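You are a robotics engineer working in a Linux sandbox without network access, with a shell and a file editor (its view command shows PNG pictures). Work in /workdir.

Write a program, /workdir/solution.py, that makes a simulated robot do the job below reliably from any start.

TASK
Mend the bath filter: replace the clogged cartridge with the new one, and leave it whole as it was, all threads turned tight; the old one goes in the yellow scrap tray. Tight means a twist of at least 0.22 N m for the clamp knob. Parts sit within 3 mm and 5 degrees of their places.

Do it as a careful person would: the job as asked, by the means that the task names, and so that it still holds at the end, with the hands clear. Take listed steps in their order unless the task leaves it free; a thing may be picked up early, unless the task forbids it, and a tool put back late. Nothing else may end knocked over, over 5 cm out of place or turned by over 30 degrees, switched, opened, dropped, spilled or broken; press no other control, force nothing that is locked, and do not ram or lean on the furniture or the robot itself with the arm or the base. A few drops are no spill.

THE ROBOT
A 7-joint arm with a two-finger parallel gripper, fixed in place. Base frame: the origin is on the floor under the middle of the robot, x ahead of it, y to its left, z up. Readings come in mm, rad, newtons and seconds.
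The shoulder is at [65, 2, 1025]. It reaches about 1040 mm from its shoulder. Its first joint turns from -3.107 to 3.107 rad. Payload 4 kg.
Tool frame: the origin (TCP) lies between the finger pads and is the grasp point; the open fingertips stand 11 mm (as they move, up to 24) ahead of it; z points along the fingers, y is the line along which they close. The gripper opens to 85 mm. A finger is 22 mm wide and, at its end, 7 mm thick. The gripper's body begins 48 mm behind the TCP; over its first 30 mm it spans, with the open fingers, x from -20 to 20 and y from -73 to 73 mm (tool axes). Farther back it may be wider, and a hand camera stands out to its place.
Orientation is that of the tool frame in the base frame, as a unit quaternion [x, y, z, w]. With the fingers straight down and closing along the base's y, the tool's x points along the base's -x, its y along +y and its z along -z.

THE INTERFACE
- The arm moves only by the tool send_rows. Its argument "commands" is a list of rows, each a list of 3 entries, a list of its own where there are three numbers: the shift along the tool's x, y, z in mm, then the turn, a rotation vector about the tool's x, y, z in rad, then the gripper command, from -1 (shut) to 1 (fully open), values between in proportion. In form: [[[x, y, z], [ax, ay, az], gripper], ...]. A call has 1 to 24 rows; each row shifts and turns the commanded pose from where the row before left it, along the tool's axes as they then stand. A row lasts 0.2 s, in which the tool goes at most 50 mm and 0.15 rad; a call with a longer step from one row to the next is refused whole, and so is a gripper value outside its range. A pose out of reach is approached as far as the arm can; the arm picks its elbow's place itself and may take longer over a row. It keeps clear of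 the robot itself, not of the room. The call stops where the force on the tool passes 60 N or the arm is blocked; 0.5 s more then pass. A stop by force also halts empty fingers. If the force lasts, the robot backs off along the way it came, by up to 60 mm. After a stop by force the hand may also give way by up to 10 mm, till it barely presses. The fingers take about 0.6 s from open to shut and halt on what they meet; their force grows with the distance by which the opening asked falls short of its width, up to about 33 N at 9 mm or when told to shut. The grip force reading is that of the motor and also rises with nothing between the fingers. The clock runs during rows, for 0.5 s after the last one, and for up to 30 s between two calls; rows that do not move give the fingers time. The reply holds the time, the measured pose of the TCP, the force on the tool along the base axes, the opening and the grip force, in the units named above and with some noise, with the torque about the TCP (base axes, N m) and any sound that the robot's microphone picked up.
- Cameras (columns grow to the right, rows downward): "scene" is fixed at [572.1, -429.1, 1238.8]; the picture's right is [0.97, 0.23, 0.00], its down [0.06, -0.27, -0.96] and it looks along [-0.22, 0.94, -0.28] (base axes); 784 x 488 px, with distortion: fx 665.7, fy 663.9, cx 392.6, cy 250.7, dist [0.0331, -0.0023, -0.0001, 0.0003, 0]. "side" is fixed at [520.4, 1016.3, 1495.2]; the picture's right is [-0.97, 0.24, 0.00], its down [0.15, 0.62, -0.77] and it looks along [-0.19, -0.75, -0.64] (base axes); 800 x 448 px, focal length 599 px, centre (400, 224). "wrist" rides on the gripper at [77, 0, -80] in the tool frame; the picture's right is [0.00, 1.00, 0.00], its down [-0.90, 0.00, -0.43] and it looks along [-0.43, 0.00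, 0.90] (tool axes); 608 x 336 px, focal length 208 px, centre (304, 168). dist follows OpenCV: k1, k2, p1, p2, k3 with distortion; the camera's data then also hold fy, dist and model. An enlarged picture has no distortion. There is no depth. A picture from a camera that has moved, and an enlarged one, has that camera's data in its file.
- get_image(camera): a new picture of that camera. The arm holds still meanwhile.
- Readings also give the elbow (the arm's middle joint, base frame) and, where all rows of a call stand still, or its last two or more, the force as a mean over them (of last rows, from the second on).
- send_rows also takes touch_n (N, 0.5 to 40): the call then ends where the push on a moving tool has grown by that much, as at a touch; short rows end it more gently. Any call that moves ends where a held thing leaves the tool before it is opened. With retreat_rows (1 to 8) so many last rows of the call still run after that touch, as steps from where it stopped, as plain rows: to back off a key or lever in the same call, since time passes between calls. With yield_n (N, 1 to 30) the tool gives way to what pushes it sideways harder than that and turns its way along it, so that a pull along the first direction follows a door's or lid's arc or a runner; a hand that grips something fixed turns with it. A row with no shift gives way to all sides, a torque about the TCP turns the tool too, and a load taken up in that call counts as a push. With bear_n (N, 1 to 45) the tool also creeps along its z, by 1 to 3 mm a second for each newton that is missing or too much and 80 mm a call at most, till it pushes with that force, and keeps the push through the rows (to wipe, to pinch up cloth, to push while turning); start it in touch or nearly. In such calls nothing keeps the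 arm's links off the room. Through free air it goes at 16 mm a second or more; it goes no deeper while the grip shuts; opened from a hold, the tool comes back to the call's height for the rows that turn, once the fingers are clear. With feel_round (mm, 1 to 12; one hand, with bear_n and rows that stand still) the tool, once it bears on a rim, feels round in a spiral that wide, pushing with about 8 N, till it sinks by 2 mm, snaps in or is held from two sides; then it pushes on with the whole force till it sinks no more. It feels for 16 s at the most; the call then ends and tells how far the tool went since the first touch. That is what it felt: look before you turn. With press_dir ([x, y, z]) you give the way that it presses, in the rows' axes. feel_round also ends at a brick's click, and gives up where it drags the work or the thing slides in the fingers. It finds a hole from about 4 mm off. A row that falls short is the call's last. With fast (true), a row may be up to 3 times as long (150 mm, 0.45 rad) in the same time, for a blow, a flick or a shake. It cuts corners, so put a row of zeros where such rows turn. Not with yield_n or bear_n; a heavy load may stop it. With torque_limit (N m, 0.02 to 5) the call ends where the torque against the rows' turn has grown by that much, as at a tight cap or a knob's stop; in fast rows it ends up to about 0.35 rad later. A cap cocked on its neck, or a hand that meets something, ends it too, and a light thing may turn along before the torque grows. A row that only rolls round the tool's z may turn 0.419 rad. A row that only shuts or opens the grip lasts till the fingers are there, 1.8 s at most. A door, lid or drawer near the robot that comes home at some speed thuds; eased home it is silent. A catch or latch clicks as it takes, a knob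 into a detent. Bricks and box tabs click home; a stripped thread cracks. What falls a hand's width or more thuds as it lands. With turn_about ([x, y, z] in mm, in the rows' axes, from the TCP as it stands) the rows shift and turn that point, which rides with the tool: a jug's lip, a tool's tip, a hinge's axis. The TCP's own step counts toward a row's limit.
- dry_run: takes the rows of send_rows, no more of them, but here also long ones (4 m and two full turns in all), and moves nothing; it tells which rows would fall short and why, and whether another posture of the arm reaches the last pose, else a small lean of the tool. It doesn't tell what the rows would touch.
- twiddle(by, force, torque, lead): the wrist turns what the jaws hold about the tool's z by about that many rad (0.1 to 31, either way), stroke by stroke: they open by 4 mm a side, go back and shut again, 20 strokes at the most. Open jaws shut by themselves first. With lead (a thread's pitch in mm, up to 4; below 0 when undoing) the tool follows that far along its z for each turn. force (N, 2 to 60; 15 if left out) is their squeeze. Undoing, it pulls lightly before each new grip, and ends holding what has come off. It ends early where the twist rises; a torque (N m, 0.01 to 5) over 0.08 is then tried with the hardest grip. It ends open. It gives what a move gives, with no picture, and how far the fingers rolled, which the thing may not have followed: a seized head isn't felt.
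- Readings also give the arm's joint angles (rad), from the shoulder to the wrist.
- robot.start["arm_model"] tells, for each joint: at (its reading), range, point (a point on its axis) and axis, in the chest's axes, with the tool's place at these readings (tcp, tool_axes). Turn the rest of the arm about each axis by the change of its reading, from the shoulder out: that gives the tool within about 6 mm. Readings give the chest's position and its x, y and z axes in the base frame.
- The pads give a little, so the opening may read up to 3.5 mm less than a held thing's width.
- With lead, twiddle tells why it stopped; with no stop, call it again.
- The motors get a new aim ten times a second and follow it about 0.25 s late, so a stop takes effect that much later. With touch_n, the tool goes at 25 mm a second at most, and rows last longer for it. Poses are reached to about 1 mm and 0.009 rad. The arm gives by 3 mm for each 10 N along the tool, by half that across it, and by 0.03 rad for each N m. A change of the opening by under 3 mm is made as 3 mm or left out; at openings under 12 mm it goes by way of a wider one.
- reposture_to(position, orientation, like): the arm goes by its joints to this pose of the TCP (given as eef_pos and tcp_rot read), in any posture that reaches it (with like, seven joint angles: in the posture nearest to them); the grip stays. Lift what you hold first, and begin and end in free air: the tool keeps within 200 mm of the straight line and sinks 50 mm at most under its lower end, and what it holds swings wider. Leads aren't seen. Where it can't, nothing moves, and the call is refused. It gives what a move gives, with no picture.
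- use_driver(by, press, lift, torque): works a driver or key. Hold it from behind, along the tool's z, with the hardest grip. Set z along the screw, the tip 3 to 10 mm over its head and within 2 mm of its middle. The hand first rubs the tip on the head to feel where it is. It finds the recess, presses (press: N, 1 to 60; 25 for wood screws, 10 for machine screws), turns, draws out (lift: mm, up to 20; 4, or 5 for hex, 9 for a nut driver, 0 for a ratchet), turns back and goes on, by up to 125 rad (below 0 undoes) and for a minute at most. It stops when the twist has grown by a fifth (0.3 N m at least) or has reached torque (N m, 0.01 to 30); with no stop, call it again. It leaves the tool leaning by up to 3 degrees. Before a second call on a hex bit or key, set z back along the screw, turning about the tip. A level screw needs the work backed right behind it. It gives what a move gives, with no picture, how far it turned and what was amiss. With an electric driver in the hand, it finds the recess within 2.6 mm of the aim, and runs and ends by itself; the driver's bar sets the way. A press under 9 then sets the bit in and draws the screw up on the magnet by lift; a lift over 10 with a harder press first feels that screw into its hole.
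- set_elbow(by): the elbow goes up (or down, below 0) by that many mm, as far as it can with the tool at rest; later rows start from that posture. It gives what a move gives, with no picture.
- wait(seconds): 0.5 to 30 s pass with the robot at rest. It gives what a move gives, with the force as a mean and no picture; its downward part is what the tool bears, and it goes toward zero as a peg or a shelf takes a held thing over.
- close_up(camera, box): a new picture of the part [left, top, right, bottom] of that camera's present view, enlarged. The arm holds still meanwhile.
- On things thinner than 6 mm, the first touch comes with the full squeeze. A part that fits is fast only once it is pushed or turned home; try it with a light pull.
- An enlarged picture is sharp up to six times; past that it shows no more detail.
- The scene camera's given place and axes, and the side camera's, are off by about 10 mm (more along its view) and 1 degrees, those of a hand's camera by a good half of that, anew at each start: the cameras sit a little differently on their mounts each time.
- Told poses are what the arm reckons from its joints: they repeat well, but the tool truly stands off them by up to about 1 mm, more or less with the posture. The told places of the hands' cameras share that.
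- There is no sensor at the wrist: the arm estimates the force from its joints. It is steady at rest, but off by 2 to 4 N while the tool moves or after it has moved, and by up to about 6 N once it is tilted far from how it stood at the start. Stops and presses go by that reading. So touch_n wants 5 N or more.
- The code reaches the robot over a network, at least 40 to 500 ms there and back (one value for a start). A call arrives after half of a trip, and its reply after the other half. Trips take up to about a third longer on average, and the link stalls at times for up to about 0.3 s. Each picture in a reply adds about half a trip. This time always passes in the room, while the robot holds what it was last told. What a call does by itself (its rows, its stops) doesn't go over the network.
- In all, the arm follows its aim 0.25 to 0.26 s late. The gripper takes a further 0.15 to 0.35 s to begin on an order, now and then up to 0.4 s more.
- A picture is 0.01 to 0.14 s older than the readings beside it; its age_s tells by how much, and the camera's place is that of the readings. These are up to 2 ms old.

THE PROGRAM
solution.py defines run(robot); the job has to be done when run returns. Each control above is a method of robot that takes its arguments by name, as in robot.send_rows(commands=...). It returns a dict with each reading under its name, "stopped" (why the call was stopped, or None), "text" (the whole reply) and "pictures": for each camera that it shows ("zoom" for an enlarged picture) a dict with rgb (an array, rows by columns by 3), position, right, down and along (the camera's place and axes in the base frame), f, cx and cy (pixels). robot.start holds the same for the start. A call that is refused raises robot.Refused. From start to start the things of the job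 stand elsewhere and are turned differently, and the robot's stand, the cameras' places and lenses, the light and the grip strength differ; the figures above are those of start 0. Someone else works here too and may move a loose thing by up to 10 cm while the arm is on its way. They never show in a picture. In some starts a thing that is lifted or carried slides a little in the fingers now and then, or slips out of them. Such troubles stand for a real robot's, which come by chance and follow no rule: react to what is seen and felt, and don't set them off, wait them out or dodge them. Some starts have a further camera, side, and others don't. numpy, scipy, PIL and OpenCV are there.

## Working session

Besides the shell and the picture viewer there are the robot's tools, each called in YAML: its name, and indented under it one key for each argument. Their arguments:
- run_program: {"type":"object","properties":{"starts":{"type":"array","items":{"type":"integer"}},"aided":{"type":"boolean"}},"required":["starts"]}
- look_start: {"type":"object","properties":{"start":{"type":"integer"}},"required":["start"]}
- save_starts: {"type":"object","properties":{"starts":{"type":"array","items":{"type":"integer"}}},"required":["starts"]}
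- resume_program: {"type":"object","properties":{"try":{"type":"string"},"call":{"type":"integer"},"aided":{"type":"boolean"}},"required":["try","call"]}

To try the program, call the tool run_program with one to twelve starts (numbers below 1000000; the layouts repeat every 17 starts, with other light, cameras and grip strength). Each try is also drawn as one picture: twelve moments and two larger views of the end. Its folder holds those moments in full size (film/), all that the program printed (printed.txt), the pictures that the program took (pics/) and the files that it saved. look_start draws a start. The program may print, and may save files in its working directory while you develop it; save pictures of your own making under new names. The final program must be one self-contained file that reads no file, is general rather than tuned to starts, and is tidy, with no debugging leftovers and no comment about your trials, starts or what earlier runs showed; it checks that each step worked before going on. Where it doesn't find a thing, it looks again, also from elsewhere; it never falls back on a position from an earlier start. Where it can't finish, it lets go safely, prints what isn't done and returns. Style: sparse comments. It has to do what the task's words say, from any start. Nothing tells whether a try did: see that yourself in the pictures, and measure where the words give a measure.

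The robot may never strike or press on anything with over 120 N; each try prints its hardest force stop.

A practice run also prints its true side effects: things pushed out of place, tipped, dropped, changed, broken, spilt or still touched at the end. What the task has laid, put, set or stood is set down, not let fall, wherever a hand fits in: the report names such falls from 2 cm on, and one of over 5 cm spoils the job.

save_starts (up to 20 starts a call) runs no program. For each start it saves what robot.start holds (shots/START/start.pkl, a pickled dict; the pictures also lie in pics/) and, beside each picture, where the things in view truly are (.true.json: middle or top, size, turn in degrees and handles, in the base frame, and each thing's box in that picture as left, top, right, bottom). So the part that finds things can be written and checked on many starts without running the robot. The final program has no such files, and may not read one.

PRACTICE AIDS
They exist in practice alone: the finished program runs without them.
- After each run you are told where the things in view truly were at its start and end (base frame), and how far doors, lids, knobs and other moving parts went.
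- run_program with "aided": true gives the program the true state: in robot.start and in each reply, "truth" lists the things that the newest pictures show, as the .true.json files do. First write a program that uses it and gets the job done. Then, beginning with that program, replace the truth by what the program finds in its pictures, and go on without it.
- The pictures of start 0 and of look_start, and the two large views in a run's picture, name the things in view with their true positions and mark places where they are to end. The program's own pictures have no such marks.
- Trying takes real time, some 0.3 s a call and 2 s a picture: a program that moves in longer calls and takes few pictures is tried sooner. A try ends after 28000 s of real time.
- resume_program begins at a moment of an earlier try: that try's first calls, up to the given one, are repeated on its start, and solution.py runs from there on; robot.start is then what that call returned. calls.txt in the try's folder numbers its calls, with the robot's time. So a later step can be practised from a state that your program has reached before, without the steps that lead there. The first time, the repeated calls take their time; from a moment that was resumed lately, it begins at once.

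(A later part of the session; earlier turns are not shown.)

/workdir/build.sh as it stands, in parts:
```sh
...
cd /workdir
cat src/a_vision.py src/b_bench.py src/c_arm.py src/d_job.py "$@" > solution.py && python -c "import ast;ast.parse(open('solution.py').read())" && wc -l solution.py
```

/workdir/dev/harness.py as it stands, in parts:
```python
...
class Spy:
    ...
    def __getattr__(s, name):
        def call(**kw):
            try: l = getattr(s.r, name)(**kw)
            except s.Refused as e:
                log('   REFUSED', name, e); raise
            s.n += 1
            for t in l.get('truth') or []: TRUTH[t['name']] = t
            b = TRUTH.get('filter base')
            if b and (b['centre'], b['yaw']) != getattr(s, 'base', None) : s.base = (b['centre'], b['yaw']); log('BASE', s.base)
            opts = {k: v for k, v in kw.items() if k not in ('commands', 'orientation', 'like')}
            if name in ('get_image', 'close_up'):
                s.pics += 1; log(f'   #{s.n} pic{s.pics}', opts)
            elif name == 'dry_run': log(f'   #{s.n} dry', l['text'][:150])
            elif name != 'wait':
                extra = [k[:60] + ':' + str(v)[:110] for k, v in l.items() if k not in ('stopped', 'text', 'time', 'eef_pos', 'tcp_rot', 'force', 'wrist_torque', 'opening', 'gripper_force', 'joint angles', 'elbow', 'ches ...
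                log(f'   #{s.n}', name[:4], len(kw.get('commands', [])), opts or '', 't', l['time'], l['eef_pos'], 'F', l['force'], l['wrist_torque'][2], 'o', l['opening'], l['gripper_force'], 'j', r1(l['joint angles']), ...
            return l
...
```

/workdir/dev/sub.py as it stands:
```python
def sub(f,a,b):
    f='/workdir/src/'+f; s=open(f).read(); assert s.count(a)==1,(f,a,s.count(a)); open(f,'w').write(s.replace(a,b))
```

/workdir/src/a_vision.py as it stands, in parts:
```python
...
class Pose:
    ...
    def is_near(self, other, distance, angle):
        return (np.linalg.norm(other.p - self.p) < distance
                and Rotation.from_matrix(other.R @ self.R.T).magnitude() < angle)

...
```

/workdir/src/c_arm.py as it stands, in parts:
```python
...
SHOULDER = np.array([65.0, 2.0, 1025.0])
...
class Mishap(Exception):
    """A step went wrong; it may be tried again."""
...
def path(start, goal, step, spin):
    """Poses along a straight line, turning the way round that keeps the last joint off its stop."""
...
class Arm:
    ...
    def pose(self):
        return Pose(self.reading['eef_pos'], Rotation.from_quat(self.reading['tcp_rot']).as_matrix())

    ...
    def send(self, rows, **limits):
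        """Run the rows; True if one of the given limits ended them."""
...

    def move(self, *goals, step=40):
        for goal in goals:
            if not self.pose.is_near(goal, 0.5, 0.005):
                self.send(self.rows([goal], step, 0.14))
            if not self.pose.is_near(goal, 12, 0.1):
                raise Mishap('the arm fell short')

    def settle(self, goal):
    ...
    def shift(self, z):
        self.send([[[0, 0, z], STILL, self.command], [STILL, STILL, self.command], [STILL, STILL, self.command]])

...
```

```bash
cd /workdir; sed -n 385,456p runs/055_start1424/log.txt | cut -c1-330
```

```text
 !! lift the filter bowl slipped out
 !! take the filter bowl slipped out
PRINT Mishap: the filter bowl slipped out.
recover filter bowl
   #250 send 1  t 354.6 [685.4, 725.7, 833.8] F [0.2, 0.0, -2.0] -0.15 o 57.6 0.1 j [0.8, 1.3, -0.1, 0.6, 0.3, 0.3, -0.2] 
locate filter bowl [685.4, 725.7, 833.8]
   #251 send 4  t 356.2 [686.0, 725.1, 961.5] F [0.3, -0.5, -1.0] 0.02 o 57.2 0.1 j [0.8, 1.2, -0.2, 0.5, 0.3, 0.5, -0.1] 
   #252 send 9  t 359.5 [488.3, 496.8, 1131.3] F [-0.6, 0.0, -2.2] 0.03 o 57.6 0.1 j [0.7, 0.4, -0.3, 1.3, 0.2, 0.8, -0.1] 
   #253 send 1  t 361.1 [488.1, 494.7, 1132.1] F [-1.2, 0.2, -1.2] -0.19 o 57.6 0.0 j [0.7, 0.4, -0.3, 1.3, 0.2, 0.8, -0.1] 
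   #254 repo 0 {'position': [488.0480854298503, 495.4879100992628, 1131.6748593501152]} t 363.5 [488.3, 495.7, 1131.2] F [-1.1, 0.1, 0.8] -0.14 o 57.6 0.1 j [1.1, 0.4, 0.4, 1.3, -0.2, 0.8, 0.2] 
   #255 send 1  t 364.5 [487.4, 495.1, 1131.8] F [-0.7, -0.4, 0.2] -0.18 o 57.6 0.0 j [1.1, 0.4, 0.4, 1.3, -0.2, 0.8, 0.2] 
   #256 send 1  t 365.8 [487.9, 495.4, 1132.2] F [-0.9, -0.6, 0.6] -0.14 o 85.3 0.0 j [1.1, 0.4, 0.4, 1.3, -0.2, 0.8, 0.2] 
   #257 pic60 {'camera': 'wrist'}
   #258 pic61 {'camera': 'wrist', 'box': [228, 11, 374, 92]}
 -> spot filter bowl P[683.9, 744.9, 802.8]/90.0 ERR [1.6, -0.6, 2.8] tilt 90 yaw -49.0 m0.00c0.91 m0.00c1.00 m0.00c1.00
take filter bowl
approach filter bowl
   #259 send 1  t 368.5 [487.9, 495.4, 1132.2] F [-1.0, -0.3, 0.5] -0.16 o 57.2 0.0 j [1.1, 0.4, 0.4, 1.3, -0.2, 0.8, 0.2] 
   #260 dry every row is in reach
   #261 send 9  t 372.2 [675.0, 735.2, 963.1] F [-0.3, 0.6, -2.1] -0.18 o 57.2 0.0 j [1.0, 1.2, 0.5, 0.4, -0.3, 0.6, -0.2] 
   #262 send 1  t 373.1 [677.1, 738.2, 907.8] F [-1.1, 1.1, -2.7] -0.25 o 57.2 0.0 j [1.0, 1.3, 0.5, 0.4, -0.3, 0.5, -0.2] 
 !! approach the arm fell short
 !! take the arm fell short
PRINT Mishap: the arm fell short.
recover filter bowl
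   #263 send 1  t 374.7 [677.5, 740.1, 923.2] F [-1.5, -0.2, -0.9] -0.08 o 57.2 0.3 j [1.0, 1.3, 0.5, 0.4, -0.3, 0.5, -0.2] 
locate filter bowl [683.93, 744.94, 802.78]
   #264 send 1  t 375.6 [674.1, 736.8, 975.7] F [-0.8, -0.3, 2.0] 0.0 o 57.2 0.2 j [1.0, 1.2, 0.5, 0.4, -0.3, 0.6, -0.2] 
 !! locate there is no clear way up
 !! recover there is no clear way up
PRINT Mishap: there is no clear way up.
recover filter bowl
locate filter bowl [683.93, 744.94, 802.78]
   #265 send 9  t 378.9 [483.2, 501.4, 1121.2] F [-2.4, 1.6, -1.7] -0.31 o 57.2 0.2 j [1.1, 0.4, 0.3, 1.3, -0.2, 0.8, 0.2] 
   #266 send 1  t 380.5 [480.2, 501.5, 1132.5] F [-2.0, 0.8, -3.0] -0.26 o 57.2 0.0 j [1.1, 0.4, 0.3, 1.3, -0.2, 0.8, 0.2] 
   #267 repo 0 {'position': [481.04635333072065, 501.40507794796116, 1131.6748593501152]} t 381.4 [480.9, 502.3, 1131.3] F [-2.4, 1.0, -2.4] -0.33 o 57.2 0.2 j [1.1, 0.4, 0.3, 1.3, -0.2, 0.8, 0.2] 
   #268 send 1  t 382.3 [481.0, 499.9, 1131.5] F [-2.2, 1.1, -2.5] -0.19 o 57.2 0.2 j [1.1, 0.4, 0.3, 1.3, -0.2, 0.8, 0.1] 
   #269 send 1  t 383.6 [480.7, 500.5, 1132.2] F [-1.7, 2.0, -2.2] -0.18 o 85.3 0.1 j [1.1, 0.4, 0.3, 1.3, -0.2, 0.8, 0.2] 
   #270 pic62 {'camera': 'wrist'}
   #271 pic63 {'camera': 'wrist', 'box': [234, 15, 379, 95]}
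 -> spot filter bowl P[683.9, 745.1, 802.6]/90.0 ERR [1.6, -0.5, 2.6] tilt 90 yaw -49.0 m0.76c1.00 m0.00c1.00 m0.00c0.92
take filter bowl
approach filter bowl
   #272 send 1  t 386.2 [480.7, 500.5, 1132.1] F [-1.8, 2.0, -2.2] -0.2 o 57.2 0.0 j [1.1, 0.4, 0.3, 1.3, -0.2, 0.8, 0.2] 
   #273 dry every row is in reach
   #274 send 9  t 389.1 [677.4, 735.2, 963.0] F [-0.5, 1.0, -0.1] -0.24 o 57.2 0.1 j [1.0, 1.2, 0.5, 0.4, -0.3, 0.6, -0.2] 
   #275 send 1  t 390.0 [677.3, 738.9, 911.6] F [-0.4, 0.5, -1.7] 0.01 o 57.2 0.1 j [1.0, 1.3, 0.5, 0.4, -0.3, 0.5, -0.2] 
 !! approach the arm fell short
 !! take the arm fell short
PRINT Mishap: the arm fell short.
recover filter bowl
   #276 send 1  t 390.9 [677.4, 740.4, 926.3] F [-1.0, 0.5, 0.1] -0.11 o 57.2 0.1 j [1.0, 1.3, 0.5, 0.4, -0.3, 0.5, -0.2] 
locate filter bowl [683.91, 745.05, 802.55]
   #277 send 1  t 391.7 [674.2, 738.1, 970.7] F [-1.9, 1.2, 0.0] -0.1 o 57.2 0.1 j [1.0, 1.2, 0.5, 0.4, -0.3, 0.6, -0.2] 
   #278 send 9  t 395.0 [483.4, 501.6, 1124.0] F [-0.6, 0.7, -1.4] -0.08 o 57.2 0.1 j [1.1, 0.4, 0.3, 1.3, -0.2, 0.8, 0.2] 
   #279 send 1  t 396.6 [480.0, 501.6, 1132.3] F [0.0, 1.2, -1.3] -0.21 o 57.2 0.0 j [1.1, 0.4, 0.3, 1.3, -0.2, 0.8, 0.2] 
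   #280 repo 0 {'position': [481.00188037559934, 501.4421242986674, 1131.6748593501152]} t 397.5 [480.6, 501.0, 1131.3] F [-0.6, 1.1, -1.2] -0.1 o 57.2 0.1 j [1.1, 0.4, 0.3, 1.3, -0.2, 0.8, 0.2] 
   #281 send 1  t 398.4 [480.9, 501.4, 1131.4] F [-0.3, 0.6, 0.2] -0.08 o 57.2 0.1 j [1.1, 0.4, 0.3, 1.3, -0.2, 0.8, 0.2] 
   #282 send 1  t 399.6 [481.5, 502.1, 1131.5] F [-0.7, 0.7, -1.1] -0.03 o 85.3 0.2 j [1.1, 0.4, 0.3, 1.3, -0.2, 0.8, 0.2] 
   #283 pic64 {'camera': 'wrist'}
   #284 pic65 {'camera': 'wrist', 'box': [235, 17, 379, 97]}
 -> spot filter bowl P[683.8, 745.2, 802.4]/90.1 ERR [1.5, -0.4, 2.5] tilt 90 yaw -49.0 m0.00c1.00 m0.00c0.92 m0.00c1.00
take filter bowl
approach filter bowl
   #285 send 1  t 402.3 [481.5, 502.1, 1131.6] F [-0.7, 0.7, -0.9] -0.03 o 57.2 0.0 j [1.1, 0.4, 0.3, 1.3, -0.2, 0.8, 0.2] 
   #286 dry every row is in reach
   #287 send 9  t 405.8 [674.9, 736.6, 962.1] F [-1.1, -0.4, 0.3] -0.03 o 57.2 0.1 j [1.0, 1.2, 0.5, 0.4, -0.3, 0.6, -0.2] 
   #288 send 1  t 406.8 [678.1, 738.8, 914.2] F [0.0, 0.4, -0.2] -0.09 o 57.2 0.0 j [1.0, 1.3, 0.5, 0.4, -0.3, 0.5, -0.2] 
 !! approach the arm fell short
 !! take the arm fell short
PRINT Mishap: the arm fell short.
recover filter bowl
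```

```bash
cd /workdir; grep -n "DROP" runs/055_start1420/log.txt; awk '/DROP/{f=1} f' runs/055_start1420/log.txt | cut -c1-300 | head -150; cat runs/055_start1420/printed.txt | tail -30
```

```text
299:PRINT DROP filter bowl [400.0, 448.0, 1092.0]
PRINT DROP filter bowl [400.0, 448.0, 1092.0]
 !! carry test drop
 !! park test drop
PRINT Mishap: test drop.
recover filter bowl
   #199 send 1  t 275.0 [400.3, 447.9, 1092.0] F [0.0, 0.6, -0.2] 0.06 o 57.3 0.0 j [0.4, 0.6, -1.1, 1.2, 0.7, 1.4, -0.5] 
locate filter bowl [400.3, 447.9, 1092.0]
   #200 send 2  t 276.0 [374.9, 415.4, 1129.1] F [0.2, -0.1, -1.0] 0.03 o 57.3 0.1 j [0.2, 0.5, -1.2, 1.4, 0.6, 1.3, -0.5] 
   #201 send 1  t 276.9 [376.5, 416.4, 1129.5] F [0.0, 0.0, -1.6] 0.04 o 57.3 0.0 j [0.2, 0.5, -1.2, 1.4, 0.6, 1.3, -0.4] 
   #202 repo 0 {'position': [376.2598683583845, 415.93013808829005, 1129.589525054243]} t 280.5 [376.2, 415.8, 1130.0] F [1.0, -1.0, -0.4] -0.02 o 57.3 0.0 j [0.8, 0.2, -0.2, 1.4, 0.1, 1.2, -0.0] 
   #203 send 1  t 281.4 [376.3, 415.7, 1129.7] F [1.8, -0.1, -0.4] -0.05 o 57.3 0.0 j [0.8, 0.2, -0.2, 1.4, 0.0, 1.2, -0.0] 
   #204 send 1  t 282.6 [376.3, 415.8, 1129.6] F [1.7, -0.1, -0.5] -0.06 o 85.1 0.0 j [0.8, 0.2, -0.2, 1.4, 0.0, 1.2, -0.0] 
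   #205 pic47 {'camera': 'wrist'}
   #206 pic48 {'camera': 'wrist', 'box': [254, 44, 429, 141]}
 -> spot filter bowl P[577.5, 530.5, 800.5]/90.4 ERR [0.8, -1.9, -3.0] tilt 90 yaw -54.0 m0.00c0.87 m0.00c0.81 m0.47c0.74
take filter bowl
approach filter bowl
   #207 send 1  t 288.9 [376.3, 415.8, 1129.7] F [1.7, -0.1, -0.4] -0.07 o 57.3 0.0 j [0.8, 0.2, -0.2, 1.4, 0.0, 1.2, -0.0] 
   #208 dry every row is in reach
   #209 send 8  t 291.6 [570.2, 524.6, 959.3] F [1.5, 0.1, -1.6] 0.13 o 57.3 0.1 j [0.8, 1.1, -0.0, 0.4, 0.1, 1.5, -0.2] 
   #210 send 5 {'touch_n': 12} t 295.5 [573.3, 528.1, 877.7] F [1.0, -0.5, -0.4] 0.08 o 57.3 0.0 j [0.8, 1.1, -0.0, 0.6, 0.1, 1.3, -0.2] 
   #211 pic49 {'camera': 'wrist', 'box': [133, 145, 479, 336]}
 -> inspect filter bowl P[576.0, 534.0, 801.5]/90.8 ERR [-0.6, 1.6, -1.6] tilt 90 yaw -54.0 m0.00c0.81 m0.47c0.74 m0.76c1.00
   #212 send 1  t 296.7 [572.4, 531.2, 880.0] F [-0.2, -0.4, -0.8] -0.12 o 57.3 0.1 j [0.8, 1.1, -0.0, 0.6, 0.1, 1.3, -0.2] 
   #213 send 1  t 297.5 [572.9, 532.2, 879.6] F [1.0, -0.4, -1.3] 0.12 o 57.3 0.0 j [0.8, 1.1, -0.0, 0.6, 0.1, 1.3, -0.2] 
   #214 pic50 {'camera': 'wrist', 'box': [134, 145, 478, 336]}
 -> inspect filter bowl P[575.9, 533.9, 801.1]/90.8 ERR [-0.7, 1.5, -1.9] tilt 90 yaw -54.0 m0.47c0.74 m0.76c1.00 m0.76c1.00
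   #215 send 4 {'touch_n': 8} t 301.0 [572.8, 531.0, 814.9] F [1.0, -0.8, 0.8] 0.07 o 57.3 0.6 j [0.8, 1.1, -0.0, 0.7, 0.1, 1.1, -0.2] 
   #216 pic51 {'camera': 'wrist', 'box': [48, 52, 561, 336]}
 -> inspect filter bowl P[574.8, 533.6, 802.0]/90.5 ERR [-0.8, 1.2, -1.4] tilt 90 yaw -54.0 m0.76c1.00 m0.76c1.00 m0.80c1.00
   #217 send 1  t 302.2 [570.3, 530.8, 815.8] F [1.8, -1.0, -0.4] 0.11 o 57.3 0.4 j [0.8, 1.1, -0.0, 0.7, 0.1, 1.1, -0.2] 
   #218 send 1  t 303.0 [571.7, 531.3, 815.5] F [2.6, -1.8, -0.4] 0.18 o 57.3 0.0 j [0.8, 1.1, -0.0, 0.7, 0.1, 1.1, -0.2] 
   #219 send 1  t 304.9 [572.0, 532.2, 819.2] F [1.9, -1.2, 1.9] 0.1 o 37.6 28.6 j [0.8, 1.1, -0.0, 0.7, 0.1, 1.1, -0.2] 
lift filter bowl
   #220 pic52 {'camera': 'wrist', 'box': [58, 60, 556, 336]}
 -> check_hold filter bowl P[573.2, 534.2, 800.2]/92.0 ERR [-1.0, 1.6, -1.4] tilt 92 yaw -56.0 m0.77c1.00 m0.77c1.00 m0.00c0.79
   #221 send 2  t 306.3 [571.1, 531.8, 840.6] F [1.5, -0.1, -2.0] 0.02 o 37.6 28.3 j [0.8, 1.1, -0.0, 0.7, 0.1, 1.2, -0.2] 
secure
   #222 pic53 {'camera': 'wrist', 'box': [55, 61, 552, 336]}
 -> check_hold filter bowl P[572.2, 534.0, 822.2]/92.1 ERR [-1.0, 1.5, -0.3] tilt 92 yaw -56.0 m0.83c1.00 m0.84c1.00 m0.00c0.79
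park
carry ([338.58, 589.1, 759.59] [290.58, 625.1, 759.59] [254.58, 673.1, 759.59]) 35 (P[0.0, 0.0, 132.0]/0.0 P[66.0, 0.4, 41.5]/90.0) 0.00
   #223 dry every row is in reach
   #224 send 3  t 308.1 [570.6, 531.5, 941.8] F [0.2, -0.8, -2.6] 0.16 o 37.6 28.7 j [0.8, 1.1, -0.0, 0.4, 0.1, 1.5, -0.2] 
secure
   #225 pic54 {'camera': 'wrist', 'box': [54, 60, 552, 336]}
 -> check_hold filter bowl P[572.2, 533.7, 925.2]/92.1 ERR [-1.1, 1.3, -0.4] tilt 92 yaw -56.0 m0.82c1.00 m0.82c1.00 m0.00c0.79
   #226 send 2  t 309.6 [561.6, 521.0, 985.8] F [0.4, -1.5, -2.7] 0.07 o 37.6 28.8 j [0.8, 1.0, -0.0, 0.4, 0.1, 1.5, -0.2] 
secure
   #227 pic55 {'camera': 'wrist', 'box': [51, 56, 556, 336]}
 -> check_hold filter bowl P[562.7, 523.3, 966.5]/91.8 ERR [-0.6, 1.9, -0.4] tilt 92 yaw -56.0 m0.82c1.00 m0.81c1.00 m0.00c0.92
   #228 send 17  t 314.1 [332.9, 597.4, 996.0] F [-4.1, 0.0, -11.3] -0.79 o 37.6 28.2 j [0.1, 1.8, -1.7, 1.5, 0.5, 0.5, 1.3] stopped in row 17: the arm was blocked; the commanded pose is now the  the forearm leant on something, up to 55 N: hardest press of base, trunk or arm so far:35 N stops so far
 !! carry stopped in row 17: the arm was blocked; the commanded pose is now the measured one
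 !! park stopped in row 17: the arm was blocked; the commanded pose is now the measured one
 !! take stopped in row 17: the arm was blocked; the commanded pose is now the measured one
PRINT Mishap: stopped in row 17: the arm was blocked; the commanded pose is now the measured one.
recover filter bowl
   #229 send 2  t 315.1 [333.1, 597.7, 1022.4] F [-2.6, -2.2, -0.7] -0.84 o 37.6 28.8 j [0.1, 1.8, -1.8, 1.5, 0.5, 0.5, 1.3]  the forearm leant on something, up to 11 N: hardest press of base, trunk or arm so far:35 N stops so far:1
take filter bowl
park
carry ([254.58, 661.1, 759.59] [218.58, 709.1, 759.59] [438.58, 565.1, 759.59]) 35 (P[0.0, 0.0, 132.0]/0.0 P[66.0, 0.4, 41.5]/90.0) 0.00
   #230 dry every row is in reach
   #231 send 17  t 320.5 [254.9, 602.3, 1052.5] F [-0.4, 2.4, 0.9] -0.27 o 37.6 28.6 j [1.2, 2.0, -2.1, 1.7, 1.0, -2.1, 2.2] stopped in row 14: the arm was blocked (upper arm on something outside the upper arm leant on something, up to 71 N: hardest press of base, trunk or arm so far:53 N stops so f
 !! carry stopped in row 14: the arm was blocked (upper arm on something outside); the commanded pose is now the measured one
 !! park stopped in row 14: the arm was blocked (upper arm on something outside); the commanded pose is now the measured one
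 !! take stopped in row 14: the arm was blocked (upper arm on something outside); the commanded pose is now the measured one
PRINT Mishap: stopped in row 14: the arm was blocked (upper arm on something outside); the commanded pose is now the measured one.
recover filter bowl
   #232 send 2  t 321.6 [254.2, 602.6, 1077.1] F [-0.2, 2.5, 1.2] -0.26 o 37.6 28.6 j [1.2, 2.0, -2.1, 1.7, 1.0, -2.1, 2.3]  hardest press of base, trunk or arm so far:53 N stops so far:2
take filter bowl
park
carry ([230.58, 697.1, 759.59] [170.58, 717.1, 759.59] [438.58, 565.1, 759.59]) 35 (P[0.0, 0.0, 132.0]/0.0 P[66.0, 0.4, 41.5]/90.0) 0.00
   #233 dry would fall short: row 5, 6, 7 (row 5: joint 2, 6 at its end (1 is at the shoulder); short by 10.0 mm and 0.0 rad; another posture of the arm reaches t
   #234 dry would fall short: row 5, 6 (row 5: joint 2, 6 at its end (1 is at the shoulder); short by 57.0 mm and 0.0 rad; another posture of the arm reaches the 
   #235 dry would fall short: row 3, 4, 5, 6, 7, 8 (row 3: joint 3, 6 at its end (1 is at the shoulder); short by 12.0 mm and 0.105 rad; another posture of the ar
   #236 dry would fall short: row 3, 4, 5, 6, 7, 8 (row 3: joint 3, 6 at its end (1 is at the shoulder); short by 9.0 mm and 0.07 rad; another posture of the arm 
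   #237 dry would fall short: row 3, 4, 5, 6, 7, 8 (row 3: joint 3, 6, 7 at its end (1 is at the shoulder); short by 18.0 mm and 0.209 rad; another posture of the
   #238 dry would fall short: row 3, 4, 5, 6, 7, 8 (row 3: joint 3, 6 at its end (1 is at the shoulder); short by 10.0 mm and 0.087 rad; another posture of the ar
   #239 dry would fall short: row 3, 4, 5, 6, 7, 8, 9 (row 3: joint 6, 7 at its end (1 is at the shoulder); short by 6.0 mm and 0.105 rad; another posture of the 
   #240 dry would fall short: row 3, 4, 5, 6, 7, 8 (row 3: joint 3, 6 at its end (1 is at the shoulder); short by 19.0 mm and 0.157 rad; another posture of the ar
   #241 dry would fall short: row 3, 4, 5, 6, 7, 8, 9 (row 3: joint 3, 6 at its end (1 is at the shoulder); short by 10.0 mm and 0.122 rad; another posture of the
   #242 dry would fall short: row 5, 6, 7, 8, 9, 10 (row 5: joint 7 at its end (1 is at the shoulder); short by 11.0 mm and 0.244 rad; another posture of the arm 
   #243 dry would fall short: row 3, 4, 5, 6, 7, 8, 9, 10 (row 3: joint 3, 6 at its end (1 is at the shoulder); short by 16.0 mm and 0.192 rad; another posture of
   #244 dry would fall short: row 3, 4, 5, 6, 7, 8 (row 3: joint 3, 6, 7 at its end (1 is at the shoulder); short by 34.0 mm and 0.209 rad; another posture of the
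   #245 dry would fall short: row 3, 4, 5, 6, 7, 8 (row 3: joint 3, 6 at its end (1 is at the shoulder); short by 26.0 mm and 0.14 rad; another posture of the arm
   #246 dry would fall short: row 3, 4, 5, 6, 7, 8 (row 3: joint 6, 7 at its end (1 is at the shoulder); short by 40.0 mm and 0.297 rad; another posture of the ar
   #247 dry would fall short: row 3, 4, 5, 6, 7, 8 (row 3: joint 3, 6 at its end (1 is at the shoulder); short by 27.0 mm and 0.157 rad; another posture of the ar
   #248 dry would fall short: row 3, 4, 5, 6, 7, 8, 9 (row 3: joint 6, 7 at its end (1 is at the shoulder); short by 22.0 mm and 0.209 rad; another posture of the
   #249 dry would fall short: row 3, 4, 5, 6, 7, 8 (row 3: joint 3, 6 at its end (1 is at the shoulder); short by 37.0 mm and 0.227 rad; another posture of the ar
   #250 dry would fall short: row 3, 4, 5, 6, 7, 8, 9 (row 3: joint 6, 7 at its end (1 is at the shoulder); short by 26.0 mm and 0.314 rad; another posture of the
   #251 dry would fall short: row 3, 4, 5, 6, 7, 8, 9 (row 3: joint 3, 6 at its end (1 is at the shoulder); short by 18.0 mm and 0.14 rad; another posture of the 
   #252 dry would fall short: row 3, 4, 5, 6, 7, 8, 9, 10 (row 3: joint 6, 7 at its end (1 is at the shoulder); short by 17.0 mm and 0.227 rad; another posture of
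   #253 dry would fall short: row 3, 4, 5, 6, 7, 8, 9, 10 (row 3: joint 3, 6 at its end (1 is at the shoulder); short by 11.0 mm and 0.105 rad; another posture of
   #254 dry would fall short: row 3, 4, 5, 6, 7, 8, 9, 10, 11 (row 3: joint 6, 7 at its end (1 is at the shoulder); short by 11.0 mm and 0.14 rad; another posture
   #255 dry would fall short: row 3, 4, 5, 6, 7, 8 (row 3: joint 3, 6 at its end (1 is at the shoulder); short by 5.0 mm and 0.105 rad; another posture of the arm
   #256 dry would fall short: row 3, 4, 5, 6, 7, 8 (row 3: joint 3, 6 at its end (1 is at the shoulder); short by 2.0 mm and 0.052 rad; another posture of the arm
   #257 dry would fall short: row 4, 5, 6, 7, 8, 9 (row 4: joint 3, 6, 7 at its end (1 is at the shoulder); short by 25.0 mm and 0.419 rad; another posture of the
   #258 dry would fall short: row 3, 4, 5, 6, 7, 8 (row 3: joint 3, 6 at its end (1 is at the shoulder); short by 1.0 mm and 0.07 rad; another posture of the arm 
   #259 dry would fall short: row 3, 4, 5, 6, 7, 8, 9 (row 3: joint 6, 7 at its end (1 is at the shoulder); short by 7.0 mm and 0.122 rad; another posture of the 
   #260 dry would fall short: row 4, 5, 6, 7, 8, 9, 10 (row 4: joint 6, 7 at its end (1 is at the shoulder); short by 27.0 mm and 0.506 rad; another posture of th
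   #261 dry would fall short: row 6, 7, 8, 9, 10, 11 (row 6: joint 7 at its end (1 is at the shoulder); short by 20.0 mm and 0.436 rad; another posture of the arm
   #262 dry would fall short: row 5, 6, 7, 8, 9, 10, 11, 12 (row 5: joint 7 at its end (1 is at the shoulder); short by 3.0 mm and 0.087 rad; another posture of t
   #263 dry would fall short: row 3, 4, 5, 6, 7, 8 (row 3: joint 3, 6 at its end (1 is at the shoulder); short by 9.0 mm and 0.122 rad; another posture of the arm
   #264 dry would fall short: row 3, 4, 5, 6, 7, 8 (row 3: joint 3, 6 at its end (1 is at the shoulder); short by 14.0 mm and 0.175 rad; another posture of the ar
   #265 dry would fall short: row 3, 4, 5, 6, 7, 8, 9 (row 3: joint 3, 6 at its end (1 is at the shoulder); short by 7.0 mm and 0.105 rad; another posture of the 
   #266 dry would fall short: row 4, 5, 6, 7, 8, 9, 10, 11 (row 4: joint 6, 7 at its end (1 is at the shoulder); short by 16.0 mm and 0.471 rad; another posture o
   #267 dry would fall short: row 3, 4, 5, 6, 7, 8, 9 (row 3: joint 3, 6 at its end (1 is at the shoulder); short by 15.0 mm and 0.244 rad; another posture of the
   #268 dry would fall short: row 6, 7, 8, 9, 10, 11, 12 (row 6: joint 7 at its end (1 is at the shoulder); short by 14.0 mm and 0.401 rad; another posture of the
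 !! carry the hand has no room for the filter bowl
 !! park the hand has no room for the filter bowl
 !! take the hand has no room for the filter bowl
PRINT Mishap: the hand has no room for the filter bowl.
recover filter bowl
   #269 send 1  t 329.1 [254.2, 602.5, 1081.3] F [-1.3, 2.2, 1.0] -0.21 o 37.6 28.1 j [1.2, 2.0, -2.1, 1.7, 1.0, -2.1, 2.3]  hardest press of base, trunk or arm so far:53 N stops so far:2
take filter bowl
park
carry ([230.58, 697.1, 759.59] [170.58, 717.1, 759.59] [438.58, 565.1, 759.59]) 35 (P[0.0, 0.0, 132.0]/0.0 P[66.0, 0.4, 41.5]/90.0) 0.00
   #270 dry would fall short: row 5, 6, 7 (row 5: joint 2, 6 at its end (1 is at the shoulder); short by 8.0 mm and 0.0 rad; another posture of the arm reaches th
   #271 dry would fall short: row 5, 6 (row 5: joint 2, 6 at its end (1 is at the shoulder); short by 59.0 mm and 0.0 rad; another posture of the arm reaches the 
   #272 dry would fall short: row 3, 4, 5, 6, 7, 8 (row 3: joint 3, 6 at its end (1 is at the shoulder); short by 13.0 mm and 0.122 rad; another posture of the ar
   #273 dry would fall short: row 3, 4, 5, 6, 7, 8 (row 3: joint 3, 6 at its end (1 is at the shoulder); short by 9.0 mm and 0.07 rad; another posture of the arm 
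   #274 dry would fall short: row 3, 4, 5, 6, 7, 8 (row 3: joint 3, 6, 7 at its end (1 is at the shoulder); short by 18.0 mm and 0.209 rad; another posture of the
   #275 dry would fall short: row 3, 4, 5, 6, 7, 8 (row 3: joint 3, 6 at its end (1 is at the shoulder); short by 10.0 mm and 0.087 rad; another posture of the ar
   #276 dry would fall short: row 3, 4, 5, 6, 7, 8, 9 (row 3: joint 6, 7 at its end (1 is at the shoulder); short by 7.0 mm and 0.105 rad; another posture of the 
   #277 dry would fall short: row 3, 4, 5, 6, 7, 8 (row 3: joint 3, 6 at its end (1 is at the shoulder); short by 19.0 mm and 0.175 rad; another posture of the ar
   #278 dry would fall short: row 3, 4, 5, 6, 7, 8, 9 (row 3: joint 3, 6 at its end (1 is at the shoulder); short by 10.0 mm and 0.122 rad; another posture of the
   #279 dry would fall short: row 5, 6, 7, 8, 9, 10 (row 5: joint 7 at its end (1 is at the shoulder); short by 9.0 mm and 0.262 rad; another posture of the arm r
   #280 dry would fall short: row 3, 4, 5, 6, 7, 8, 9, 10 (row 3: joint 3, 6 at its end (1 is at the shoulder); short by 16.0 mm and 0.192 rad; another posture of
   #281 dry would fall short: row 3, 4, 5, 6, 7, 8 (row 3: joint 6, 7 at its end (1 is at the shoulder); short by 36.0 mm and 0.227 rad; another posture of the ar
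   #282 dry would fall short: row 3, 4, 5, 6, 7, 8 (row 3: joint 3, 6 at its end (1 is at the shoulder); short by 28.0 mm and 0.14 rad; another posture of the arm
   #283 dry would fall short: row 3, 4, 5, 6, 7, 8 (row 3: joint 6, 7 at its end (1 is at the shoulder); short by 41.0 mm and 0.297 rad; another posture of the ar
   #284 dry would fall short: row 3, 4, 5, 6, 7, 8 (row 3: joint 3, 6 at its end (1 is at the shoulder); short by 27.0 mm and 0.157 rad; another posture of the ar
   #285 dry would fall short: row 3, 4, 5, 6, 7, 8, 9 (row 3: joint 6, 7 at its end (1 is at the shoulder); short by 22.0 mm and 0.209 rad; another posture of the
   #286 dry would fall short: row 3, 4, 5, 6, 7, 8 (row 3: joint 3, 6 at its end (1 is at the shoulder); short by 37.0 mm and 0.227 rad; another posture of the ar
   #287 dry would fall short: row 3, 4, 5, 6, 7, 8, 9 (row 3: joint 6, 7 at its end (1 is at the shoulder); short by 26.0 mm and 0.314 rad; another posture of the
   #288 dry would fall short: row 3, 4, 5, 6, 7, 8, 9 (row 3: joint 3, 6 at its end (1 is at the shoulder); short by 18.0 mm and 0.14 rad; another posture of the 
   #289 dry would fall short: row 3, 4, 5, 6, 7, 8, 9, 10 (row 3: joint 6, 7 at its end (1 is at the shoulder); short by 18.0 mm and 0.227 rad; another posture of
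   #290 dry would fall short: row 3, 4, 5, 6, 7, 8, 9, 10 (row 3: joint 3, 6 at its end (1 is at the shoulder); short by 11.0 mm and 0.105 rad; another posture of
   #291 dry would fall short: row 3, 4, 5, 6, 7, 8, 9, 10, 11 (row 3: joint 6, 7 at its end (1 is at the shoulder); short by 12.0 mm and 0.157 rad; another postur
   #292 dry would fall short: row 3, 4, 5, 6, 7, 8 (row 3: joint 3, 6 at its end (1 is at the shoulder); short by 5.0 mm and 0.105 rad; another posture of the arm
   #293 dry would fall short: row 3, 4, 5, 6, 7, 8 (row 3: joint 3, 6 at its end (1 is at the shoulder); short by 2.0 mm and 0.07 rad; another posture of the arm 
   #294 dry would fall short: row 4, 5, 6, 7, 8, 9 (row 4: joint 3, 6, 7 at its end (1 is at the shoulder); short by 25.0 mm and 0.419 rad; another posture of the
   #295 dry would fall short: row 3, 4, 5, 6, 7, 8 (row 3: joint 3, 6 at its end (1 is at the shoulder); short by 2.0 mm and 0.07 rad; another posture of the arm 
   #296 dry would fall short: row 3, 4, 5, 6, 7, 8, 9 (row 3: joint 6, 7 at its end (1 is at the shoulder); short by 7.0 mm and 0.122 rad; another posture of the 
   #297 dry would fall short: row 3, 4, 5, 6, 7, 8, 9, 10 (row 3: joint 6, 7 at its end (1 is at the shoulder); short by 3.0 mm and 0.052 rad; another posture of 
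   #298 dry would fall short: row 6, 7, 8, 9, 10, 11 (row 6: joint 7 at its end (1 is at the shoulder); short by 20.0 mm and 0.436 rad; another posture of the arm
   #299 dry would fall short: row 5, 6, 7, 8, 9, 10, 11, 12 (row 5: joint 7 at its end (1 is at the shoulder); short by 3.0 mm and 0.07 rad; another posture of th
   #300 dry would fall short: row 3, 4, 5, 6, 7, 8 (row 3: joint 3, 6 at its end (1 is at the shoulder); short by 9.0 mm and 0.122 rad; another posture of the arm
   #301 dry would fall short: row 3, 4, 5, 6, 7, 8 (row 3: joint 3, 6 at its end (1 is at the shoulder); short by 14.0 mm and 0.175 rad; another posture of the ar
   #302 dry would fall short: row 3, 4, 5, 6, 7, 8, 9 (row 3: joint 3, 6 at its end (1 is at the shoulder); short by 7.0 mm and 0.105 rad; another posture of the 
DROP filter bowl [400.0, 448.0, 1092.0]
Mishap: test drop.
Mishap: stopped in row 17: the arm was blocked; the commanded pose is now the measured one.
Mishap: stopped in row 14: the arm was blocked (upper arm on something outside); the commanded pose is now the measured one.
Mishap: the hand has no room for the filter bowl.
Mishap: the hand has no room for the filter bowl.
Mishap: the hand has no room for the filter bowl.
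Mishap: the hand has no room for the filter bowl.
Mishap: the hand has no room for the filter bowl.
Mishap: the hand has no room for the filter bowl.
Mishap: the hand has no room for the filter bowl.
Not done: taking the bowl off, scrapping the clogged cartridge, fitting the new cartridge, fitting the bowl, screwing the knob on tight, checking the scrap tray
```

```bash
cd /workdir; cp -r src /tmp/src_055; cat dev/sub.py; python - <<'E'
import sys; sys.path.insert(0,'dev')
from sub import sub
sub('c_arm.py', """    def move(self, *goals, step=40):
        for goal in goals:
            if not self.pose.is_near(goal, 0.5, 0.005):
                self.send(self.rows([goal], step, 0.14))
            if not self.pose.is_near(goal, 12, 0.1):
                raise Mishap('the arm fell short')
""", """    def lift_elbow(self):
        height = self.reading['elbow'][2] - SHOULDER[2]
        if height < 150:
            with suppress(self.robot.Refused):
                self.reading = self.robot.set_elbow(by=300 - height)

    def sweep(self, goal, step):
        \"\"\"Go to the goal; with a steeply leaning hand in stages, since the elbow then tends to sink.\"\"\"
        rows = self.rows([goal], step, 0.14)
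        if min(self.pose.tilt, goal.tilt) > 2.2:
            return self.send(rows)
        for i in range(0, len(rows), 3):
            self.lift_elbow()
            self.send(rows[i:i + 3])

    def move(self, *goals, step=40):
        for goal in goals:
            if not self.pose.is_near(goal, 0.5, 0.005):
                self.sweep(goal, step)
            if not self.pose.is_near(goal, 12, 0.1):
                self.shift(0)
            if not self.pose.is_near(goal, 12, 0.1):
                raise Mishap('the arm fell short')
""")
E
sed -i "s/'j', r1(l\['joint angles'\]),/'j', r1(l['joint angles']), 'e', int(l['elbow'][2]),/" dev/harness.py; cat /tmp/seed.py; ./build.sh dev/harness.py dev/drops.py /tmp/seed.py
```

```text
def sub(f,a,b):
    f='/workdir/src/'+f; s=open(f).read(); assert s.count(a)==1,(f,a,s.count(a)); open(f,'w').write(s.replace(a,b))

SEED, DROPS, ALWAYS = 12, 0, {1, 4}
1534 solution.py
```

run_program:
  starts: [1420,1424]
  aided: true

```text
start 1420: the program ran to its end; ended at 838 s after 622 calls; force stops 0; side effects: bf bowl on the floor; picture: runs/056_start1420/film.png
truly, at the start (base frame, mm): new cartridge middle [685.0, 103.0, 810.0], turned -43.0 degrees; filter bowl middle [495.0, 241.0, 862.0], turned -45.0 degrees; clamp knob middle [495.0, 241.0, 941.0], turned -45.0 degrees; clogged cartridge middle [495.0, 241.0, 854.0], turned -45.0 degrees; yellow scrap tray top [282.0, 344.0, 764.0], turned -83.0 degrees; yellow scrap tray middle [282.0, 344.0, 777.0], turned -83.0 degrees; filter base middle [495.0, 241.0, 850.0], turned -45.0 degrees
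truly, at the end (base frame, mm): new cartridge middle [685.0, 103.0, 810.0], turned -43.0 degrees; filter bowl middle [107.0, -1942.0, 39.0], turned -122.0 degrees; clamp knob middle [371.0, 497.0, 773.0], turned 73.0 degrees; clogged cartridge middle [495.0, 241.0, 854.0], turned -45.0 degrees; yellow scrap tray top [276.0, 343.0, 764.0], turned -83.0 degrees; filter base middle [495.0, 241.0, 850.0], turned -45.0 degrees; yellow scrap tray middle [276.0, 343.0, 777.0], turned -83.0 degrees
DROP filter bowl [392.0, 445.0, 1092.0]
Mishap: test drop.
Mishap: the filter bowl is nowhere to be seen.
Mishap: the filter bowl is nowhere to be seen.
Mishap: the filter bowl is nowhere to be seen.
Mishap: the filter bowl is nowhere to be seen.
Mishap: the filter bowl is nowhere to be seen.
Mishap: the filter bowl is nowhere to be seen.
Mishap: the filter bowl is nowhere to be seen.
Mishap: the filter bowl is nowhere to be seen.
Mishap: the filter bowl is nowhere to be seen.
Not done: taking the bowl off, scrapping the clogged cartridge, fitting the new cartridge, fitting the bowl, screwing the knob on tight, checking the scrap tray

start 1424: the program ran to its end; ended at 1203 s after 874 calls; force stops 0; side effects: none; picture: runs/056_start1424/film.png
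truly, at the start (base frame, mm): new cartridge middle [785.0, 202.0, 810.0], turned 177.0 degrees; filter bowl middle [636.0, 311.0, 862.0], turned -45.0 degrees; clamp knob middle [636.0, 311.0, 941.0], turned -45.0 degrees; clogged cartridge middle [636.0, 311.0, 854.0], turned -45.0 degrees; yellow scrap tray top [418.0, 492.0, 764.0], turned -40.0 degrees; yellow scrap tray middle [418.0, 492.0, 777.0], turned -40.0 degrees; filter base middle [636.0, 311.0, 850.0], turned -45.0 degrees
truly, at the end (base frame, mm): new cartridge middle [635.0, 311.0, 854.0], turned -170.0 degrees; filter bowl middle [636.0, 311.0, 862.0], turned -117.0 degrees; clamp knob middle [636.0, 311.0, 941.0], turned -59.0 degrees; clogged cartridge middle [414.0, 492.0, 814.0], turned -20.0 degrees; yellow scrap tray top [411.0, 487.0, 764.0], turned -43.0 degrees; filter base middle [636.0, 311.0, 850.0], turned -45.0 degrees
Mishap: the filter bowl slid in the fingers.
DROP filter bowl [489.0, 538.0, 1094.0]
Mishap: test drop.
Mishap: the filter bowl is not where it was.
Mishap: the filter bowl slid in the fingers.
DROP filter bowl [553.0, 440.0, 1095.0]
Mishap: test drop.
Mishap: the filter bowl did not stay put.
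Mishap: the filter bowl did not stay put.
Mishap: stopped in row 9: the held thing left the tool; the commanded pose is now the measured one.
Mishap: the clamp knob slipped out.
The filter is mended.
```

```bash
cd /workdir; sed -n 222,232p runs/055_start1420/calls.txt | cut -c1-160; grep -n "FOOT\|TRAY" runs/055_start1420/log.txt | cut -c1-400; ls dev; grep -n "release" -A4 runs/055_start1420/log.txt | head -12 | cut -c1-200
```

```text
222 306.5 s close_up
223 306.9 s dry_run
224 308.1 s send_rows
225 308.3 s close_up
226 309.6 s send_rows
227 309.7 s close_up
228 314.1 s send_rows
229 315.1 s send_rows
230 315.4 s dry_run
231 320.5 s send_rows
232 321.6 s send_rows
41:FOOT [494.6, 241.1, 759.6] mount [-0.292, -0.553, 8.799, -0.011, -0.009, 0.006] gains [1.0, 1.038, 1.055] ERR [-0.4, 0.1, -0.4] tilt 0 yaw -45.0
64:TRAY P[278.6, 341.1, 759.6]/0.0 {'name': 'yellow scrap tray', 'centre': [282.0, 344.0, 777.0], 'size': [150.0, 140.0, 35.0], 'yaw': -83.0, 'tilt': 0, 'foot_top_z': [760.0, 795.0]}
agree.py
aid.py
base.py
belly.py
calall.py
cast.py
cast2.py
cast3.py
data.py
drops.py
dropstat.py
e1.py
errs.py
findtest.py
fk.py
gl2.py
gl3.py
gl4.py
glare.py
grips.py
harness.py
holdstat.py
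knobfit.py
knobfit2.py
mapall.py
margins.py
mm.py
mont.py
mounts.pkl
ortho.py
parks.py
parts.py
pp.py
remap.py
resume.py
shapefit.py
shift.py
sm.py
spots.py
srch.py
srch2.py
srch3.py
sub.py
sumaid.py
tight.sh
traytest.py
wide.py
263:release
264-   #176 send 1  t 249.8 [371.1, 496.8, 787.4] F [-0.7, -2.4, -1.4] 0.0 o 62.7 0.1 j [0.6, 1.1, -0.9, 1.2, 0.9, 1.2, -0.5] 
265-   #177 send 3  t 251.0 [371.0, 496.8, 827.3] F [-0.1, -0.2, -3.4] 0.15 o 62.7 0.0 j [0.6, 1.1, -0.9, 1.2, 0.8, 1.3, -0.5] 
266-   #178 pic41 {'camera': 'wrist', 'box': [219, 134, 390, 229]}
267- -> inspect clamp knob P[370.6, 496.6, 785.9]/0.4 ERR [-0.4, 0.6, -0.1] tilt 0 yaw -106.0 m0.99c1.00 m0.91c1.00 m1.00c1.00
```

```bash
cd /workdir; grep -n "did not stay put" -B14 runs/056_start1424/log.txt | cut -c1-260 | head -90
```

```text
826-   #525 pic134 {'camera': 'wrist', 'box': [85, 11, 518, 251]}
827- -> check_hold filter bowl P[384.4, 667.0, 906.5]/0.2 ERR [25.3, -26.9, -27.5] tilt 58 yaw 132.0 m0.00c1.00 m0.00c1.00 m0.00c0.79
828-   #526 send 1  t 684.2 [402.6, 645.3, 913.3] F [0.4, 1.0, -1.8] -0.07 o 36.0 31.0 j [0.8, 1.1, -0.0, 0.7, -0.9, 1.4, -1.4] e 1201 
829-   #527 send 1  t 685.0 [403.3, 646.5, 913.8] F [-0.5, 0.6, -2.3] -0.16 o 36.0 30.5 j [0.8, 1.1, -0.0, 0.7, -0.9, 1.4, -1.4] e 1200 
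830-touch_down P[384.8, 666.3, 894.4]/0.0 5
831-   #528 send 1 {'touch_n': 6} t 686.4 [402.9, 646.8, 895.1] F [0.0, 1.9, -3.8] 0.08 o 36.0 30.8 j [0.8, 1.2, -0.0, 0.7, -0.9, 1.3, -1.4] e 1192 
832-   #529 pic135 {'camera': 'wrist', 'box': [85, 11, 518, 251]}
833- -> check_hold filter bowl P[384.8, 666.8, 887.7]/0.2 ERR [25.0, -27.3, -27.3] tilt 57 yaw 132.0 m0.00c1.00 m0.00c1.00 m0.00c0.79
834- -> touch_down filter bowl True 
835-release
836-   #530 send 1  t 688.0 [403.1, 646.7, 895.8] F [0.3, 1.1, -3.3] -0.03 o 56.9 0.1 j [0.8, 1.2, -0.0, 0.7, -0.9, 1.3, -1.4] e 1192 
837-   #531 send 3  t 689.3 [402.6, 646.8, 935.7] F [0.3, 2.1, -3.3] -0.06 o 56.9 0.0 j [0.8, 1.1, -0.0, 0.7, -0.8, 1.4, -1.4] e 1208 
838-   #532 pic136 {'camera': 'wrist', 'box': [100, 0, 503, 222]}
839- -> inspect filter bowl None  m0.00c1.00 m0.00c0.79 m0.00c0.08
840: !! release the filter bowl did not stay put
841: !! park the filter bowl did not stay put
842: !! take the filter bowl did not stay put
843: !! fit the filter bowl did not stay put
844:PRINT Mishap: the filter bowl did not stay put.
--
904-   #573 send 1  t 745.5 [388.4, 660.7, 938.6] F [-0.5, 0.8, -3.6] -0.1 o 36.0 31.0 j [0.7, 1.1, -0.5, 0.7, -0.4, 1.2, -1.6] e 1212 
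905-   #574 send 2 {'touch_n': 8} t 747.1 [387.8, 660.7, 913.4] F [-0.7, 0.0, -2.9] -0.11 o 36.0 31.2 j [0.7, 1.1, -0.5, 0.8, -0.4, 1.2, -1.6] e 1205 
906-   #575 pic146 {'camera': 'wrist', 'box': [58, 0, 544, 268]}
907- -> check_hold filter bowl P[384.8, 666.4, 906.2]/0.2 ERR [20.9, -24.5, -4.8] tilt 29 yaw -125.0 m0.00c1.00 m0.00c1.00 m0.00c0.89
908-touch_down P[384.8, 666.3, 894.4]/0.0 5
909-   #576 send 1 {'touch_n': 6} t 749.0 [388.2, 661.2, 905.2] F [-0.6, 0.9, -1.8] -0.13 o 36.0 30.4 j [0.7, 1.1, -0.5, 0.8, -0.4, 1.2, -1.6] e 1201 stopped in row 1: the force on the tool changed by as much as was aske
910-   #577 pic147 {'camera': 'wrist', 'box': [58, 0, 544, 268]}
911- -> check_hold filter bowl P[385.2, 667.0, 898.0]/0.3 ERR [20.3, -23.7, -5.0] tilt 29 yaw -125.0 m0.00c1.00 m0.00c1.00 m0.00c0.89
912- -> touch_down filter bowl True 
913-release
914-   #578 send 1  t 750.6 [387.9, 660.4, 905.0] F [-0.1, 0.2, -1.3] -0.19 o 56.9 0.0 j [0.7, 1.1, -0.5, 0.8, -0.4, 1.2, -1.6] e 1202 
915-   #579 send 3  t 751.8 [387.9, 660.5, 945.2] F [0.3, 1.2, -1.6] -0.11 o 56.9 0.0 j [0.7, 1.1, -0.5, 0.7, -0.4, 1.2, -1.6] e 1218 
916-   #580 pic148 {'camera': 'wrist', 'box': [81, 0, 520, 242]}
917- -> inspect filter bowl None  m0.00c1.00 m0.00c0.89 m0.00c0.00
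918: !! release the filter bowl did not stay put
919: !! park the filter bowl did not stay put
920: !! take the filter bowl did not stay put
921: !! fit the filter bowl did not stay put
922:PRINT Mishap: the filter bowl did not stay put.
```

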